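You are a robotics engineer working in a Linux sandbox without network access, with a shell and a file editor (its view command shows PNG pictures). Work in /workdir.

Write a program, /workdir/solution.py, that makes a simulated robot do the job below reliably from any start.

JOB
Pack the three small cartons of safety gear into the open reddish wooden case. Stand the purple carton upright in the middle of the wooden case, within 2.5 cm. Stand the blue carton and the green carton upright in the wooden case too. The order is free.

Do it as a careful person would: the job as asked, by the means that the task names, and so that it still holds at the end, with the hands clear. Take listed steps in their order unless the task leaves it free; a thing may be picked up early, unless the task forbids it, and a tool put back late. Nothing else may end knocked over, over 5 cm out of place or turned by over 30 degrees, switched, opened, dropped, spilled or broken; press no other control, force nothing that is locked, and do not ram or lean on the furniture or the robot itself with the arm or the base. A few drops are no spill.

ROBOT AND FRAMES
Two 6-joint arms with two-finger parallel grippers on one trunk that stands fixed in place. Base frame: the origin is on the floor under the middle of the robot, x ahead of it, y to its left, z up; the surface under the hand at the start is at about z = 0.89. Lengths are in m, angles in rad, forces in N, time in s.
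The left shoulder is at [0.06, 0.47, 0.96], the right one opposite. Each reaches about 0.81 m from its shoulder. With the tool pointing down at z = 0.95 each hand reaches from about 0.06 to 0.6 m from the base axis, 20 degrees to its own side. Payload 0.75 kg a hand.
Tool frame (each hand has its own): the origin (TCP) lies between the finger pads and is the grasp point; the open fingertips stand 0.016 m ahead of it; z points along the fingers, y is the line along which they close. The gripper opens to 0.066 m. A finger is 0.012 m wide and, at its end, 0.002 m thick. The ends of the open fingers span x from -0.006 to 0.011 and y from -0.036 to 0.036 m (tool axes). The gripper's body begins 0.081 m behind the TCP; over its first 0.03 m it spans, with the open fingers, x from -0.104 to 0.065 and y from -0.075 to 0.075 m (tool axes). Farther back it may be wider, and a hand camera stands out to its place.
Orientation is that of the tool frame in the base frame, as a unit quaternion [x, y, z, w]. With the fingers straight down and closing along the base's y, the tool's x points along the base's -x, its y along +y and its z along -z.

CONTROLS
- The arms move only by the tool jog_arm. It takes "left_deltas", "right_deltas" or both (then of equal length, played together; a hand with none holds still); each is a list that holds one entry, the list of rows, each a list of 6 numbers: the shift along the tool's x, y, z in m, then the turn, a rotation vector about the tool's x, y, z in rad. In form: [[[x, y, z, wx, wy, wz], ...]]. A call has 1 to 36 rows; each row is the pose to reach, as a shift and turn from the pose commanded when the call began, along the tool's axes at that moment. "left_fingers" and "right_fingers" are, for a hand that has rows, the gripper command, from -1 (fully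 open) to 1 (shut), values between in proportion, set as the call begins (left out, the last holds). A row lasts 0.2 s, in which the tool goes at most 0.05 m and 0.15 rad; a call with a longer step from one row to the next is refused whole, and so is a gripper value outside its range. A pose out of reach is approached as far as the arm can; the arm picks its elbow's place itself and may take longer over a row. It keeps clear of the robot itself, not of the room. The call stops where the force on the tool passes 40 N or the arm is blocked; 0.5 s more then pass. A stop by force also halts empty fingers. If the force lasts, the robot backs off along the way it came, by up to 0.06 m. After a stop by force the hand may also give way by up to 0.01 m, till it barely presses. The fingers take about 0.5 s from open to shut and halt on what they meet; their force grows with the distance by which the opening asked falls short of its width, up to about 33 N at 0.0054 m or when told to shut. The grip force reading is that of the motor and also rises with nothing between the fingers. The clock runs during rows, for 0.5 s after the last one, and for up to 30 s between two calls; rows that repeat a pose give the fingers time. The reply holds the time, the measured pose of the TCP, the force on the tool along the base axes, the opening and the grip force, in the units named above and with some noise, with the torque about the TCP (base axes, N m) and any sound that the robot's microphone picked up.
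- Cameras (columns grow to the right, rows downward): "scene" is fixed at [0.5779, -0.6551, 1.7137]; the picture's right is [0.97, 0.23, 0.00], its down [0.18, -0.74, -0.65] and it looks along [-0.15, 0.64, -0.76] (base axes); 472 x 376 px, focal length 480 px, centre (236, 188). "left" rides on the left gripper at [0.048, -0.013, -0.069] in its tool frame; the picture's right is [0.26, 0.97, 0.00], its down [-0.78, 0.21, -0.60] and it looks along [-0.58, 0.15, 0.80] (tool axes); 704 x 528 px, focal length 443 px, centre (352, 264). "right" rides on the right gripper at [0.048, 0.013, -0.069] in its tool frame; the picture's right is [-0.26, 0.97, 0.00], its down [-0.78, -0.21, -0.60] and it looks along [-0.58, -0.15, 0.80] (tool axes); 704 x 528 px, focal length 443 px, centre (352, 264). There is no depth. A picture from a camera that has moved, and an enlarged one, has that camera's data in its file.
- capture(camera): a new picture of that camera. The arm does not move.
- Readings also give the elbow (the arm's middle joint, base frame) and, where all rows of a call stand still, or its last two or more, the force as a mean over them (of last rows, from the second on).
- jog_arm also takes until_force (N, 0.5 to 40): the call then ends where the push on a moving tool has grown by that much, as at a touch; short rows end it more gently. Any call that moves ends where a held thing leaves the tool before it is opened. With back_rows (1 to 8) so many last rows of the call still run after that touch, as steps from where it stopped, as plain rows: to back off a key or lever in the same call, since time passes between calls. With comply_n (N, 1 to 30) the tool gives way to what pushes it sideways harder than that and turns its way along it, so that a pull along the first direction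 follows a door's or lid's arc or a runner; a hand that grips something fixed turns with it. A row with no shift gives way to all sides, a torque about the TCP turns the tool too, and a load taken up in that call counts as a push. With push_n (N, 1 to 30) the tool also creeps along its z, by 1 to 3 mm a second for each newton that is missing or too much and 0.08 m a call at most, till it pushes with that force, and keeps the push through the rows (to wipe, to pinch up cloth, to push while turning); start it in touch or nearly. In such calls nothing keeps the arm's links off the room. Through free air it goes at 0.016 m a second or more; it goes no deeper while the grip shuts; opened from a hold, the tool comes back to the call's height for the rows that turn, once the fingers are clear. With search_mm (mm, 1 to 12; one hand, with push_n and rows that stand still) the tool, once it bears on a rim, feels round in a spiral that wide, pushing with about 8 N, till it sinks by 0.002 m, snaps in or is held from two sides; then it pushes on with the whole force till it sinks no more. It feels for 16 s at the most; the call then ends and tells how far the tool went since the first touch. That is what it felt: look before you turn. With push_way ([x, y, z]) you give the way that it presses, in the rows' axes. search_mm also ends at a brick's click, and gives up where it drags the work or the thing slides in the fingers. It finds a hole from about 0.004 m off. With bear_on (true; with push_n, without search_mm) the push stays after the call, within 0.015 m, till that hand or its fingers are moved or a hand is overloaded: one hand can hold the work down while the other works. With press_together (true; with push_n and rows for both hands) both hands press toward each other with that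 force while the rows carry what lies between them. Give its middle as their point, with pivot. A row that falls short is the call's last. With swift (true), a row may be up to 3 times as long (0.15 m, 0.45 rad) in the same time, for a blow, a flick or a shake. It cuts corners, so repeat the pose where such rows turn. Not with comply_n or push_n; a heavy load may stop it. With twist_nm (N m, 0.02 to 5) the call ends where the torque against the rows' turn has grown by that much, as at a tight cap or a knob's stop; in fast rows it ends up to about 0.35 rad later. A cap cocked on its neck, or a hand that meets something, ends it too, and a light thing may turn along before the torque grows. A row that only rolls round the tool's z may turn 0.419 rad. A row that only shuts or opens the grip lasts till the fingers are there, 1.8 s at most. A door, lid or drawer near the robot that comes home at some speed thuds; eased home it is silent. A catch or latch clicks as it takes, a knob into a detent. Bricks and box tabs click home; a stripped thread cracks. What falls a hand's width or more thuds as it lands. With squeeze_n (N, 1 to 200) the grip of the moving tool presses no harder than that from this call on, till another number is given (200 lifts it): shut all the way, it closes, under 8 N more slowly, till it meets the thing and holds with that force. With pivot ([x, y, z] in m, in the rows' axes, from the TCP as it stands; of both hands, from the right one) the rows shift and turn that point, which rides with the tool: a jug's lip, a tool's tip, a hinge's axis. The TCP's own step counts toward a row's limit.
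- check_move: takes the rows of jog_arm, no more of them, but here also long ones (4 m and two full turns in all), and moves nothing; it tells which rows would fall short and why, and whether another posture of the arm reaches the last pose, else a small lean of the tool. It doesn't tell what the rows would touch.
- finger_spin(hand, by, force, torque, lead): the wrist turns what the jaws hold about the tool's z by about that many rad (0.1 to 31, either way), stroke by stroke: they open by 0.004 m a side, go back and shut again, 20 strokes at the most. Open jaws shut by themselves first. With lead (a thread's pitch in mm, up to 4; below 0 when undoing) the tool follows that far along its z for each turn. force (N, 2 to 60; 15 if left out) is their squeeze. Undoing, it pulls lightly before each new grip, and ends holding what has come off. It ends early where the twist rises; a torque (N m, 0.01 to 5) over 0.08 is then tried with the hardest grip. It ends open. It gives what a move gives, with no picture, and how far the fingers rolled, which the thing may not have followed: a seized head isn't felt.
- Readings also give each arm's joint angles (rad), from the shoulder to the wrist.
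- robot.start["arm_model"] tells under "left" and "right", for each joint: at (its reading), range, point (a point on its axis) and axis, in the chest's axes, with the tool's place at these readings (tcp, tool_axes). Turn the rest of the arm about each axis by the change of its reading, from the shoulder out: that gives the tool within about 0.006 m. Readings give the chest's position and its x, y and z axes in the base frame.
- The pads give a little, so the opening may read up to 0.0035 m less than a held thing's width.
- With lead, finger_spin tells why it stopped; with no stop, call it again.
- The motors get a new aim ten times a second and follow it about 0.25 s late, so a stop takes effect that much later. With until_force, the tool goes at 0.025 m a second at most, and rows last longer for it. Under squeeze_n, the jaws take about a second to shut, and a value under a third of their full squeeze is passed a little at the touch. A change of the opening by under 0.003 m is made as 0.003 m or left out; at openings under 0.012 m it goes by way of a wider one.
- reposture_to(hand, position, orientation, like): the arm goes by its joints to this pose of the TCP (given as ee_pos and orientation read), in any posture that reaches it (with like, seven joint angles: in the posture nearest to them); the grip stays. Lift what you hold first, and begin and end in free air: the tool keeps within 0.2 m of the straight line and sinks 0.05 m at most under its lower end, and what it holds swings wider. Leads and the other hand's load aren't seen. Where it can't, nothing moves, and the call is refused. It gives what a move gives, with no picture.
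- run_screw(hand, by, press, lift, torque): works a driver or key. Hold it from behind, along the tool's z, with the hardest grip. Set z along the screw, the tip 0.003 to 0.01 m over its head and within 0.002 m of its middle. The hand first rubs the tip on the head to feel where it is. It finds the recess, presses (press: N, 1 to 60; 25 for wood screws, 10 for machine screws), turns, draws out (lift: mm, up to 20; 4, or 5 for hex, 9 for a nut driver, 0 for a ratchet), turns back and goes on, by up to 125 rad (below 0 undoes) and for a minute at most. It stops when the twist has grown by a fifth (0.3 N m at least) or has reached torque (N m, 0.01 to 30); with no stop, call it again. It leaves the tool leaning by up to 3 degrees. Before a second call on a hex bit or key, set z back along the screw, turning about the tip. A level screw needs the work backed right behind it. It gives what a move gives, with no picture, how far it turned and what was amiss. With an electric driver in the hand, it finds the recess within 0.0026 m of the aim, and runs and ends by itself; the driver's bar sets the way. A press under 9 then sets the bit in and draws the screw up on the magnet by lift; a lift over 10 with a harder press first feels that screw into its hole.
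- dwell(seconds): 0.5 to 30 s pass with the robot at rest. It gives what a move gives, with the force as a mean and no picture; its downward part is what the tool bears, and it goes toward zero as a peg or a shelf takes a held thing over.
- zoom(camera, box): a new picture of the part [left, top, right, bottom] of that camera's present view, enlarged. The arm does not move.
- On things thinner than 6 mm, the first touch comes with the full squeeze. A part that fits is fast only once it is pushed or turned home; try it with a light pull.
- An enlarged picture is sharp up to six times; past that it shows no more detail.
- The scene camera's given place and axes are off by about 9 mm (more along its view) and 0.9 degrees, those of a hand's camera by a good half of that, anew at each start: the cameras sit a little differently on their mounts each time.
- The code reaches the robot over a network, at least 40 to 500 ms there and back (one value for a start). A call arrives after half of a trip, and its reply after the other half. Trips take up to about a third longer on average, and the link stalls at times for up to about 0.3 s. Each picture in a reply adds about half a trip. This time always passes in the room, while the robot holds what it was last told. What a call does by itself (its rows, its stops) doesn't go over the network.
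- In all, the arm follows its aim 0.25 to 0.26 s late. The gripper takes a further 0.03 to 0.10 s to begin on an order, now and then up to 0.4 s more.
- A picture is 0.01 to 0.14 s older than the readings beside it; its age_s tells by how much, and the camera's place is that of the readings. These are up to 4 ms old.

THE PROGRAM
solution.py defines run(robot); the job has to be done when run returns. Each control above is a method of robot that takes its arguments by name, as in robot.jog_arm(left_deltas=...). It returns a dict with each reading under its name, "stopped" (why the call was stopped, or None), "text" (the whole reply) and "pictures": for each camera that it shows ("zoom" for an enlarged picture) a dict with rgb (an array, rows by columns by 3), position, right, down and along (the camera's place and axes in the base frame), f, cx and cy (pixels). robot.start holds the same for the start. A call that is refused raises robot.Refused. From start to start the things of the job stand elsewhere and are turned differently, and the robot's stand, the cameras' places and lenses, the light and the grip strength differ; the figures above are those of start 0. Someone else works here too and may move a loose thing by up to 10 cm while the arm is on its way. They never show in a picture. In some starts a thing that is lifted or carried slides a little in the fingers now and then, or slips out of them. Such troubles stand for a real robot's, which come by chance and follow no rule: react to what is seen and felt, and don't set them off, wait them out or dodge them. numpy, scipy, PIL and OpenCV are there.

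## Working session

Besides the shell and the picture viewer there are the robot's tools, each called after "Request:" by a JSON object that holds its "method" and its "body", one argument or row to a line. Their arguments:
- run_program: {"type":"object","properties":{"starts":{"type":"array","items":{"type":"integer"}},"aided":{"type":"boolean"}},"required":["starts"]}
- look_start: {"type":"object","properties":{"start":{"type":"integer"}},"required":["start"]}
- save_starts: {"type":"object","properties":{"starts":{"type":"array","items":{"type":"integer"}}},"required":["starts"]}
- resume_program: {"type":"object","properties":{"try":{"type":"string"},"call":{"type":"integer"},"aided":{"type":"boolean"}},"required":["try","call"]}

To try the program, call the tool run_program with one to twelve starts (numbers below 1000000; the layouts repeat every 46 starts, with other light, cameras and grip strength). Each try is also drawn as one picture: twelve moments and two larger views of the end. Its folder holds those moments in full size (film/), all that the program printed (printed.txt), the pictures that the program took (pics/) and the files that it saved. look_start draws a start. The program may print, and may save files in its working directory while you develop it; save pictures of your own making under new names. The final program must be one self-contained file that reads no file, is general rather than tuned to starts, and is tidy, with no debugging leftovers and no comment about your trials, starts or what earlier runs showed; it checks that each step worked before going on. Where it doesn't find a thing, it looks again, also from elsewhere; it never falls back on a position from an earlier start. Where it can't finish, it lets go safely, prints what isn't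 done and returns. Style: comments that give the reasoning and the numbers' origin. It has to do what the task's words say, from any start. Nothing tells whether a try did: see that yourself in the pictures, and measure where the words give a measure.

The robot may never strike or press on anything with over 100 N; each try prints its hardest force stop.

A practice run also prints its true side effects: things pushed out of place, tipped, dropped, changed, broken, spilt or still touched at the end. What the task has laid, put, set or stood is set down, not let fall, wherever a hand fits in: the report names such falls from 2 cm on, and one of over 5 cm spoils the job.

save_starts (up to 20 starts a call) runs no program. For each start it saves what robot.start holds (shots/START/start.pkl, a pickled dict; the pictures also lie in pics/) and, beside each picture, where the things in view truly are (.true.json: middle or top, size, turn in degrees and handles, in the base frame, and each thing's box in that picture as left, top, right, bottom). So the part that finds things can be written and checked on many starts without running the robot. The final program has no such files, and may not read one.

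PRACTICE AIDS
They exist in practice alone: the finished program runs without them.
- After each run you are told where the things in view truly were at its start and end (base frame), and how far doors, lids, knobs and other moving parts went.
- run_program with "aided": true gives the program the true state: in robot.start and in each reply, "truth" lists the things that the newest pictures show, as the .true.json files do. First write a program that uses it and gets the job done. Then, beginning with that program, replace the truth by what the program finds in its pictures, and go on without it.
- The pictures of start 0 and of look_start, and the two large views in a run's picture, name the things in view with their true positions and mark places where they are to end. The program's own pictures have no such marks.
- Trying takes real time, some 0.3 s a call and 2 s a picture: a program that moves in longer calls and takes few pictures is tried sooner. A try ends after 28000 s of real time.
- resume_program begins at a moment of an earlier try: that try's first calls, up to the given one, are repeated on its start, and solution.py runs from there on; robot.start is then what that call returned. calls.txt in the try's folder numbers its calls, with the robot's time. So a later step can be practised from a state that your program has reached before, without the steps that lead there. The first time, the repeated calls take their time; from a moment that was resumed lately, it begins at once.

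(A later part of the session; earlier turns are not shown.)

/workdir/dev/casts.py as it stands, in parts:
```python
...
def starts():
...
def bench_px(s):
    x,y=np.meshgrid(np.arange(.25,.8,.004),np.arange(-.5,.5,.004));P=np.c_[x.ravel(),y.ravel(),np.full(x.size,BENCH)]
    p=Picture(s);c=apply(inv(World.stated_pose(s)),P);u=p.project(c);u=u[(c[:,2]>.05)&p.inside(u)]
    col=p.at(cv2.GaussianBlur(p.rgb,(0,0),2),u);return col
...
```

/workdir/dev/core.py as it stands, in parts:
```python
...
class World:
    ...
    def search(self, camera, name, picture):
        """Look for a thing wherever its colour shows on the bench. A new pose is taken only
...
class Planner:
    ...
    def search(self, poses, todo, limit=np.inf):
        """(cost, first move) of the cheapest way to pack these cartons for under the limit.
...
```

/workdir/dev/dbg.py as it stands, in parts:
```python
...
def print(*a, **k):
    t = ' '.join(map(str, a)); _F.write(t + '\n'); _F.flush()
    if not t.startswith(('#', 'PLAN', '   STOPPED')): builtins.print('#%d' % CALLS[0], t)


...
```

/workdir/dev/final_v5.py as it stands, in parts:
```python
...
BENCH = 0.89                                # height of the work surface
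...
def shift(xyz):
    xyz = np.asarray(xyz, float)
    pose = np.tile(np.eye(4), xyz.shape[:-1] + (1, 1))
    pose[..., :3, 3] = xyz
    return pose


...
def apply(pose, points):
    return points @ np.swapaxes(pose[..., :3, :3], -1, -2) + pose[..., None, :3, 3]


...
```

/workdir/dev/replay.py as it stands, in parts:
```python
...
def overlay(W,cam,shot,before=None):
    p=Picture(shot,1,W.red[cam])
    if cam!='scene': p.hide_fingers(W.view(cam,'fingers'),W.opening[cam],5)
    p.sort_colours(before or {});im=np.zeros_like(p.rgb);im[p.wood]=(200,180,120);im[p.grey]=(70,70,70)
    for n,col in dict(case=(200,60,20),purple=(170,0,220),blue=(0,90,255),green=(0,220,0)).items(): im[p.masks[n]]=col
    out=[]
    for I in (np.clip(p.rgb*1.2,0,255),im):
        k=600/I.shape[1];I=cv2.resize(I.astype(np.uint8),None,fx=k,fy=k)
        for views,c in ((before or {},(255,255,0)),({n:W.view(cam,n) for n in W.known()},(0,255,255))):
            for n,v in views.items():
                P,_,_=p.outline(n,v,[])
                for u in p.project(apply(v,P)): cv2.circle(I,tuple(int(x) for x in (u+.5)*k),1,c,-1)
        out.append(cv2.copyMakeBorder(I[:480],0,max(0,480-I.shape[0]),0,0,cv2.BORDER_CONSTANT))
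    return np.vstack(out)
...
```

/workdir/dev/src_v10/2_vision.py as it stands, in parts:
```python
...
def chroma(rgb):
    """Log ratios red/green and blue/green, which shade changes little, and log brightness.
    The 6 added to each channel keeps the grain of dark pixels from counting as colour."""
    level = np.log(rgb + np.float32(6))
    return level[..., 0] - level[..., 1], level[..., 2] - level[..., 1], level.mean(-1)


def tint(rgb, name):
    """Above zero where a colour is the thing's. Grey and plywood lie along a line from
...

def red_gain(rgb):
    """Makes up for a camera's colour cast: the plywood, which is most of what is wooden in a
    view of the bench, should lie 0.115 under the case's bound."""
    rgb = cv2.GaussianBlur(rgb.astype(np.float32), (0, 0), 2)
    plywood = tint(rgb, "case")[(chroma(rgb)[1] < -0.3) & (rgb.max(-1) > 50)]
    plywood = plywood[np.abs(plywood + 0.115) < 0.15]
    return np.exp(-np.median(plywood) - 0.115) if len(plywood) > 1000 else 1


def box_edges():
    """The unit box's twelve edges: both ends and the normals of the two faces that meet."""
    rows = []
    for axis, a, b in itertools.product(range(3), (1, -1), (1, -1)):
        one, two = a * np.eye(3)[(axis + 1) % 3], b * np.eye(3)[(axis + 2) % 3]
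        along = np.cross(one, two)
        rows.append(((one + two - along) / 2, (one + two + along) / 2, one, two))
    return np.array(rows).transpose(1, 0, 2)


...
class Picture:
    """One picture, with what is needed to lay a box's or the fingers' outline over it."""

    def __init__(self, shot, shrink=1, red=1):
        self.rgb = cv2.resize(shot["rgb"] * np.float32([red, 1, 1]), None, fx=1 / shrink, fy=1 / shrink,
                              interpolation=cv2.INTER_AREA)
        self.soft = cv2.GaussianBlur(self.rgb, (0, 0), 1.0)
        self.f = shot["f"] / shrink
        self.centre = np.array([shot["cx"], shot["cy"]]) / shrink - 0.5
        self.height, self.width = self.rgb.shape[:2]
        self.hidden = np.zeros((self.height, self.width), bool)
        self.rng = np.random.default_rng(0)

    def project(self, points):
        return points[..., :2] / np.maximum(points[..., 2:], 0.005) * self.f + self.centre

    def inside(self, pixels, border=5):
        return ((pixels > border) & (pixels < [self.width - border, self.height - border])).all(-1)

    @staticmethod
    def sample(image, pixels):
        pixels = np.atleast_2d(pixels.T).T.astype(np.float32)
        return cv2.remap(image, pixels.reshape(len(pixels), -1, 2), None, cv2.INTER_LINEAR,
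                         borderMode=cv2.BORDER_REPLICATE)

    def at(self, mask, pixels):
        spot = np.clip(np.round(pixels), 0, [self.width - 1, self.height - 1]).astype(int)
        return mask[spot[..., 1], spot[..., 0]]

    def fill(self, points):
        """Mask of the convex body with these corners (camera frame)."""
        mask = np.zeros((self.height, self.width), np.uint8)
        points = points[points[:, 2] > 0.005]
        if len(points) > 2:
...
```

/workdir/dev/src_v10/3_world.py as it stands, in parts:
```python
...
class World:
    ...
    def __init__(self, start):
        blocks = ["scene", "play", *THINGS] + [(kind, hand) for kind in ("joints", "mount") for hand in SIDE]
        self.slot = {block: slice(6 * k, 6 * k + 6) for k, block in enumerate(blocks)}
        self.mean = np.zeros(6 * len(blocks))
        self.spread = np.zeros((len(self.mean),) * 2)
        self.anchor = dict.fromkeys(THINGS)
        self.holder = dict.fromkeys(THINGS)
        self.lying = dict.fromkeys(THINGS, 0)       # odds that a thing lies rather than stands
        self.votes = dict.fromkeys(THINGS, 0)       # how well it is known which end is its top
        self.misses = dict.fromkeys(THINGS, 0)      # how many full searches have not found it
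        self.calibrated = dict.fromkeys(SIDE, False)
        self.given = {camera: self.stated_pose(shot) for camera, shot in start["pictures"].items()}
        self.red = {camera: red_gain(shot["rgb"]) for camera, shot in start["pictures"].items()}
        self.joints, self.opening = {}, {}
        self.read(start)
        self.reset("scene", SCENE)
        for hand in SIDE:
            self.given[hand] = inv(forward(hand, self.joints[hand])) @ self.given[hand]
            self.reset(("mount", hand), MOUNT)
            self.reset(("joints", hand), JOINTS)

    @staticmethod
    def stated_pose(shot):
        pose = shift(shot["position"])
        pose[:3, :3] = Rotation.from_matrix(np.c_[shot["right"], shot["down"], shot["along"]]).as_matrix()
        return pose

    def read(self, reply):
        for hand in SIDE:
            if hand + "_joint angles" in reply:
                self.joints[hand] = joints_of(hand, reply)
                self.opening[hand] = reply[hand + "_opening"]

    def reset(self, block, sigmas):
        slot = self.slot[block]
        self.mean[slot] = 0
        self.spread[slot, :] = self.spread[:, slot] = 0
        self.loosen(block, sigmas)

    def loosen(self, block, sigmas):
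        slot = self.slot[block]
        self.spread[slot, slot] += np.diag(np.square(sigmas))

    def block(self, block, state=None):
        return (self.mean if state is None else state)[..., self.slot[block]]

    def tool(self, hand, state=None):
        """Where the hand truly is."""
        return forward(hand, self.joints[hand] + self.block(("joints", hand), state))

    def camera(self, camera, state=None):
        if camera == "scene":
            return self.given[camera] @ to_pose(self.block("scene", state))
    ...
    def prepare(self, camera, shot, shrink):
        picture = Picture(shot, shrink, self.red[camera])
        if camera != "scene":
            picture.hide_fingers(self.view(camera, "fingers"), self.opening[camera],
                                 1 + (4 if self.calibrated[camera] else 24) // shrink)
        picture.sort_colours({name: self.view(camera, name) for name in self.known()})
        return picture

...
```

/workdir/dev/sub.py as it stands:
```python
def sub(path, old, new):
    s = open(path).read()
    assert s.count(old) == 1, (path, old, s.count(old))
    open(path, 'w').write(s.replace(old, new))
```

View /workdir/dev/a.png

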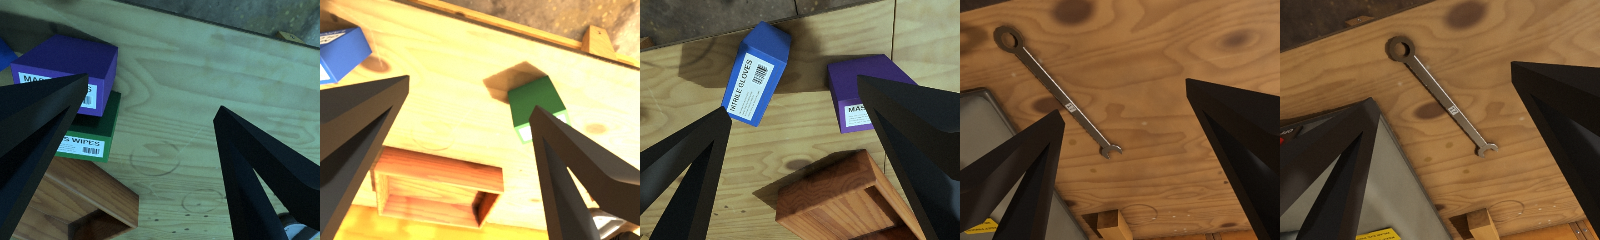

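```bash
cd /workdir && python - <<'E'
import sys,re; sys.path.insert(0,'dev')
from sub import sub
s=open('src/2_vision.py').read()
a=s.index('def red_gain(rgb):'); b=s.index('def box_edges():')
s=s[:a]+'''def stated_pose(shot):
    pose = shift(shot["position"])
    pose[:3, :3] = Rotation.from_matrix(np.c_[shot["right"], shot["down"], shot["along"]]).as_matrix()
    return pose


def white_balance(shot):
    """Gains for red, green and blue that make up for a camera's colour cast. The bench is known
    by its place, not its colour, and most of what is bright there is plywood."""
    picture, gains = Picture(shot), np.ones(3)
    grid = itertools.product(np.arange(0.25, 0.8, 0.004), np.arange(-0.9, 0.9, 0.004), [BENCH])
    pixels = picture.project(apply(inv(stated_pose(shot)), np.array(list(grid))))
    colours = picture.at(picture.soft, pixels[picture.inside(pixels)])
    level = colours.max(-1)
    lit = level > 0.5 * np.percentile(np.r_[level, 100], 80)
    plywood = colours[lit & (level < 250)]
    if len(plywood) < 200:
        return gains
    # Lit plywood has the ratios (0.28, -0.52). Shade and glare move them by up to 0.18, so blue
    # is put right only beyond that, and not where overexposure has left just the shadows.
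    cast = np.median(chroma(plywood)[:2], axis=1) - [0.28, -0.52]
    trust = len(plywood) / lit.sum() * norm(cast) ** 4 / (norm(cast) ** 4 + 0.18 ** 4)
    gains[2] = np.exp(-trust * cast[1])
    # Red then puts the plywood 0.115 under the case's bound, which shade does not alter.
    for _ in range(2):
        gains[0] *= np.exp(-np.median(tint(plywood * gains, "case")) - 0.115)
    return gains


'''+s[b:]
open('src/2_vision.py','w').write(s)
sub('src/2_vision.py','def __init__(self, shot, shrink=1, red=1):','def __init__(self, shot, shrink=1, gains=1):')
sub('src/2_vision.py','np.float32([red, 1, 1])','np.float32(gains)')
sub('src/3_world.py','''{camera: self.stated_pose(shot) for''','''{camera: stated_pose(shot) for''')
sub('src/3_world.py','''self.red = {camera: red_gain(shot["rgb"]) for''','''self.gains = {camera: white_balance(shot) for''')
sub('src/3_world.py','self.red[camera]','self.gains[camera]')
sub('src/3_world.py','''    @staticmethod
    def stated_pose(shot):
        pose = shift(shot["position"])
        pose[:3, :3] = Rotation.from_matrix(np.c_[shot["right"], shot["down"], shot["along"]]).as_matrix()
        return pose

''','')
E
bash dev/mk.sh; sed -i 's/World.stated_pose/stated_pose/' dev/casts.py; sed -i 's/W.red\[cam\]/W.gains[cam]/' dev/replay.py
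cat > dev/x.py <<'E'
import sys,time;sys.path.insert(0,'dev')
from casts import *
import final_v5 as old
S=starts();rows=[];t=time.time()
for n,ss in S.items():
    for k,(c,s) in enumerate(ss.items()):
        g=np.log(white_balance(s));rows.append((n,k,g[0],g[2],np.log(old.red_gain(s['rgb']))))
R=np.array(rows);print('s each',(time.time()-t)/len(R))
for k in range(3):
    X=R[R[:,1]==k];print(k,'new-old red',np.percentile(X[:,2]-X[:,4],[1,10,50,90,99]).round(3),'blue',np.percentile(X[:,3],[1,10,50,90,99]).round(3))
print([(int(n),int(k),round(r,2),round(b,2),round(o,2)) for n,k,r,b,o in R.tolist() if abs(r-o)>.035 or abs(b)>.06])
E
python dev/x.py
```

```text
s each 0.054243538114759654
0 new-old red [-0.025 -0.01  -0.001  0.02   0.041] blue [-0.064 -0.02  -0.     0.001  0.012]
1 new-old red [-0.024 -0.011 -0.005  0.002  0.015] blue [-0.024 -0.002 -0.     0.     0.004]
2 new-old red [-0.024 -0.011 -0.003 -0.     0.001] blue [-0.001 -0.     0.     0.004  0.031]
[(19, 0, 0.05, -0.06, 0.01), (43, 1, -0.01, -0.0, 0.04), (547, 0, 0.05, -0.05, 0.01), (571, 0, 0.06, -0.08, 0.02), (571, 2, 0.22, -0.12, -0.05), (582, 1, 0.59, -0.36, 0.0), (501, 2, -0.04, 0.09, 0.0), (526, 0, 0.09, -0.06, 0.04), (579, 0, 0.07, -0.06, 0.04)]
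```

```bash
cd /workdir && sed -n 40,70p dev/replay.py | cut -c1-200; python - <<'E'
import glob,re
# in each fetch: did the fetching hand's own camera confirm the carton before the last descent?
tot=bad=0
for f in glob.glob('/workdir/runs/0[2-7]*/trace.txt'):
    name=hand=None;own=0;n=0
    for l in open(f):
        m=re.match(r'PLAN (\w+) (left|right)',l)
        if m: name,hand=m.groups();own=n=0
        elif name and f'look {hand}:' in l: n+=1;own+=bool(n<=3 and re.search(r' '+name[0].upper()+r'[<(]',l))
        elif name and 'fingers 0 ->' in l:
            tot+=1
            if not own: bad+=1;print(f.split('/')[-2],name,hand,end='; ')
            name=None
print('\n',tot,bad)
E
```

```text
                ok=-.007<W.opening[h]-.04<.003
                if f==1 and ok and not held and W.standing():
                    x=min((x for x in W.standing() if x!='case'),key=lambda x:norm((W.pose(x)-W.tool(h))[:3,3]));W.hold(x,h)
                elif held and not ok:
                    if f is not None and W.pose(held[0])[2,3]<.96: W.rest(held[0],W.pose(held[0]),RESTING*[.15,.15,1,1,1,.15])
                    else: W.forget(held[0])
            continue
        for x in CARTONS:
            if W.holder[x] and moved: W.allow_slide(x)
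        moved=False
        for c in (('scene','left','right') if k==0 else r['pictures']):
            cam='scene' if c=='zoom' else c;shot=r['pictures'][c];before={x:W.view(cam,x) for x in W.known()}
            seen=W.observe(cam,shot)
            if not quiet: print(f'#{k} {cam}:',line(W,seen,tru(r)),flush=True)
            if each: each(k,cam,W,seen,tru(r),before)
            if k in show: ims.append(overlay(W,cam,shot,before))
        if show and k>=max(show): break
    if ims: Image.fromarray(np.hstack(ims)).save('dev/a.png')
if __name__=='__main__': replay(sys.argv[1],[int(x) for x in sys.argv[2].split(',')] if len(sys.argv)>2 else ())
076_start571 purple right; 076_start582 green left; 076_start582 purple left; 024_start102 green left; 024_start102 green left; 024_start102 green left; 024_start102 green left; 024_start102 green left; 024_start102 green left; 024_start102 green left; 024_start102 green left; 024_start102 green left; 024_start102 green left; 024_start102 green left; 024_start102 green left; 024_start102 green left; 
 377 16
```

```bash
cd /workdir && ls && ls src dev && wc -l src/*.py && md5sum solution.py dev/final_v5.py && cat dev/mk.sh && cat dev/replay.py && cat dev/casts.py
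```

```text
dev
pics
runs
shots
solution.py
src
start0
dev:
a.png
a0.png
b.png
batch.py
cartcol.pkl
casecol.pkl
casts.npy
casts.py
chroma.pkl
cmp.py
col.py
core.py
cs.py
cs2.py
cs3.py
cs4.py
cs5.py
cs6.py
cs7.py
dbg.py
drop.py
ends.py
ends027.png
ends029.png
ends034.png
exp0.py
exp1.py
exp10.py
exp2.py
exp3.py
exp4.py
exp5.py
exp6.py
exp7.py
exp8.py
exp9.py
f232.png
faces.py
fall.py
feat.py
final_v1.py
final_v2.py
final_v3.py
final_v4.py
final_v5.py
fing.py
fits.py
fits_true.py
fric.npy
fric.py
fric2.py
fric3.py
ghost.py
grab.py
h.png
holds.py
keys.py
kin.py
kin0.py
lag.py
lag2.py
lock.py
m0.png
m12.png
m24.png
m36.png
mk.sh
mkx.sh
mont.py
ov.py
p1.txt
p2.txt
pinch.py
plan_new.txt
plan_old.txt
q1.txt
q2.txt
reg.sh
replay.py
rolls.sh
scat.py
src_v1
src_v10
src_v2
src_v3
src_v4
src_v5
src_v6
src_v7
src_v8
src_v9
stops.py
strip.py
sub.py
t1.py
t10.py
t11.py
t12.py
t13.py
t2.py
t3.py
t4.py
t5.py
t6.py
t7.py
t8.py
t9.py
tab.py
views
views_old
vis0.py
w60.pkl
x.py
x1.py

src:
1_geometry.py
2_vision.py
3_world.py
4_plan.py
5_arm.py
6_job.py
  207 src/1_geometry.py
  357 src/2_vision.py
  370 src/3_world.py
  295 src/4_plan.py
  220 src/5_arm.py
  356 src/6_job.py
 1805 total
c6ef7fd9e304f3b83a3520ae2440884d  solution.py
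c6ef7fd9e304f3b83a3520ae2440884d  dev/final_v5.py
#!/bin/bash
# core.py: the clean program; solution.py: with "dbg", plus the practice logging
cd /workdir; cat src/[0-9]_*.py > dev/core.py
if [ "$1" = dbg ]; then cat dev/core.py dev/dbg.py $2 > solution.py; elif [ "$1" = clean ]; then cp dev/core.py solution.py; fi
"""replay.py run k1,k2..: feed a logged run's pictures to the present World; draw overlays at these calls"""
import sys,pickle,time;sys.path.insert(0,'dev')
import core
from core import *
from PIL import Image
NAMES = {'box of mask filters': 'purple', 'box of nitrile gloves': 'blue', 'box of lens wipes': 'green', 'cherry box': 'case'}
def tru(r): return {NAMES[x['name']]:x for x in r.get('truth') or [] if x['name'] in NAMES and 'centre' in x}
def overlay(W,cam,shot,before=None):
    p=Picture(shot,1,W.gains[cam])
    if cam!='scene': p.hide_fingers(W.view(cam,'fingers'),W.opening[cam],5)
    p.sort_colours(before or {});im=np.zeros_like(p.rgb);im[p.wood]=(200,180,120);im[p.grey]=(70,70,70)
    for n,col in dict(case=(200,60,20),purple=(170,0,220),blue=(0,90,255),green=(0,220,0)).items(): im[p.masks[n]]=col
    out=[]
    for I in (np.clip(p.rgb*1.2,0,255),im):
        k=600/I.shape[1];I=cv2.resize(I.astype(np.uint8),None,fx=k,fy=k)
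        for views,c in ((before or {},(255,255,0)),({n:W.view(cam,n) for n in W.known()},(0,255,255))):
            for n,v in views.items():
                P,_,_=p.outline(n,v,[])
                for u in p.project(apply(v,P)): cv2.circle(I,tuple(int(x) for x in (u+.5)*k),1,c,-1)
        out.append(cv2.copyMakeBorder(I[:480],0,max(0,480-I.shape[0]),0,0,cv2.BORDER_CONSTANT))
    return np.vstack(out)
def line(W,seen,T):
    o=[];worst=0
    for n in THINGS:
        if n not in W.known(): o.append(n[0]+'?');continue
        P=W.pose(n);tag=(n[0].upper() if n in seen else n[0])+('*' if W.holder[n] else '')
        if n in T:
            d=(P[:3,3]-T[n]['centre'])*1e3;y=(np.degrees(yaw_of(P))-T[n].get('yaw',0)+90)%180-90;tag+='(%.0f,%.0f,%.0f;%.0f)'%(*d,y)
        if W.holder[n]: tag+='[l%.0f s%.0f]'%(np.degrees(np.arcsin(W.local(n)[2,0])),W.hang_sigma(n)*1e3)
        if abs(P[2,2])<.9: tag+='LYING'
        o.append(tag)
    return ' '.join(o)
def replay(run,show=(),quiet=False,each=None):
    L=pickle.load(open(f'runs/{run}/log.pkl','rb'));W=World(L[0][2]);ims=[];moved=False
    for k,(n,a,r) in enumerate(L):
        if k and n not in ('capture','zoom'):
            W.read(r);moved=True
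            for h in SIDE:
                held=[x for x in CARTONS if W.holder[x]==h];f=a.get(h+'_fingers')
                ok=-.007<W.opening[h]-.04<.003
                if f==1 and ok and not held and W.standing():
                    x=min((x for x in W.standing() if x!='case'),key=lambda x:norm((W.pose(x)-W.tool(h))[:3,3]));W.hold(x,h)
                elif held and not ok:
                    if f is not None and W.pose(held[0])[2,3]<.96: W.rest(held[0],W.pose(held[0]),RESTING*[.15,.15,1,1,1,.15])
                    else: W.forget(held[0])
            continue
        for x in CARTONS:
            if W.holder[x] and moved: W.allow_slide(x)
        moved=False
        for c in (('scene','left','right') if k==0 else r['pictures']):
            cam='scene' if c=='zoom' else c;shot=r['pictures'][c];before={x:W.view(cam,x) for x in W.known()}
            seen=W.observe(cam,shot)
            if not quiet: print(f'#{k} {cam}:',line(W,seen,tru(r)),flush=True)
            if each: each(k,cam,W,seen,tru(r),before)
            if k in show: ims.append(overlay(W,cam,shot,before))
        if show and k>=max(show): break
    if ims: Image.fromarray(np.hstack(ims)).save('dev/a.png')
if __name__=='__main__': replay(sys.argv[1],[int(x) for x in sys.argv[2].split(',')] if len(sys.argv)>2 else ())
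import sys,glob,json,os,re;sys.path.insert(0,'dev')
from core import *
from PIL import Image
def starts():
    out={}
    for d in sorted(glob.glob('shots/*/pics'))+sorted(glob.glob('runs/0[4-9]*/pics')):
        if not os.path.exists(d+'/000_scene.png'): continue
        if d.startswith('runs') and not os.path.exists(d+'/../calls.txt'): continue
        n=int(re.search(r'(\d+)/pics',d).group(1))
        if n in out or (d.startswith('runs') and n<400): continue
        try: out[n]={c:dict(json.load(open(f'{d}/000_{c}.json')),rgb=np.array(Image.open(f'{d}/000_{c}.png').convert('RGB'))) for c in('scene','left','right')}
        except Exception as e: pass
    return out
def bench_px(s):
    x,y=np.meshgrid(np.arange(.25,.8,.004),np.arange(-.5,.5,.004));P=np.c_[x.ravel(),y.ravel(),np.full(x.size,BENCH)]
    p=Picture(s);c=apply(inv(stated_pose(s)),P);u=p.project(c);u=u[(c[:,2]>.05)&p.inside(u)]
    col=p.at(cv2.GaussianBlur(p.rgb,(0,0),2),u);return col
if __name__=='__main__':
    S=starts();rows=[]
    for n,ss in S.items():
        for k,(c,s) in enumerate(ss.items()):
            col=bench_px(s);m=col.mean(-1);col=col[m>0.6*np.percentile(m,80)];r,b,l=chroma(col)
            rows.append((n,k,np.median(r),np.median(b),np.median(l),np.log(red_gain(s['rgb'])),(col.max(-1)>250).mean()))
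    R=np.array(rows);np.save('dev/casts.npy',R);print(len(S),'starts')
    for k in range(3): print(k,'r',np.percentile(R[R[:,1]==k,2],[0,5,25,50,75,95,100]).round(2),'b',np.percentile(R[R[:,1]==k,3],[0,5,25,50,75,95,100]).round(2),'l',np.percentile(R[R[:,1]==k,4],[0,50,100]).round(2))
    I=np.full((600,800,3),255,np.uint8)
    for n,k,r,b,l,g,_ in R:
        p=(int((r+.3)*700),int(-b*450));cv2.circle(I,p,3,[(200,0,0),(0,150,0),(0,0,200)][int(k)],-1)
        if abs(r-np.median(R[:,2]))>.15 or abs(b-np.median(R[:,3]))>.25 or n in(571,582): cv2.putText(I,str(int(n)),(p[0]+4,p[1]),0,.35,(0,0,0))
    for v in np.arange(-.2,.9,.2): cv2.putText(I,'%.1f'%v,(int((v+.3)*700),595),0,.4,(0,0,0))
    for v in np.arange(-1.2,0,.2): cv2.putText(I,'%.1f'%v,(0,int(-v*450)),0,.4,(0,0,0))
    Image.fromarray(I).save('dev/a.png')
```

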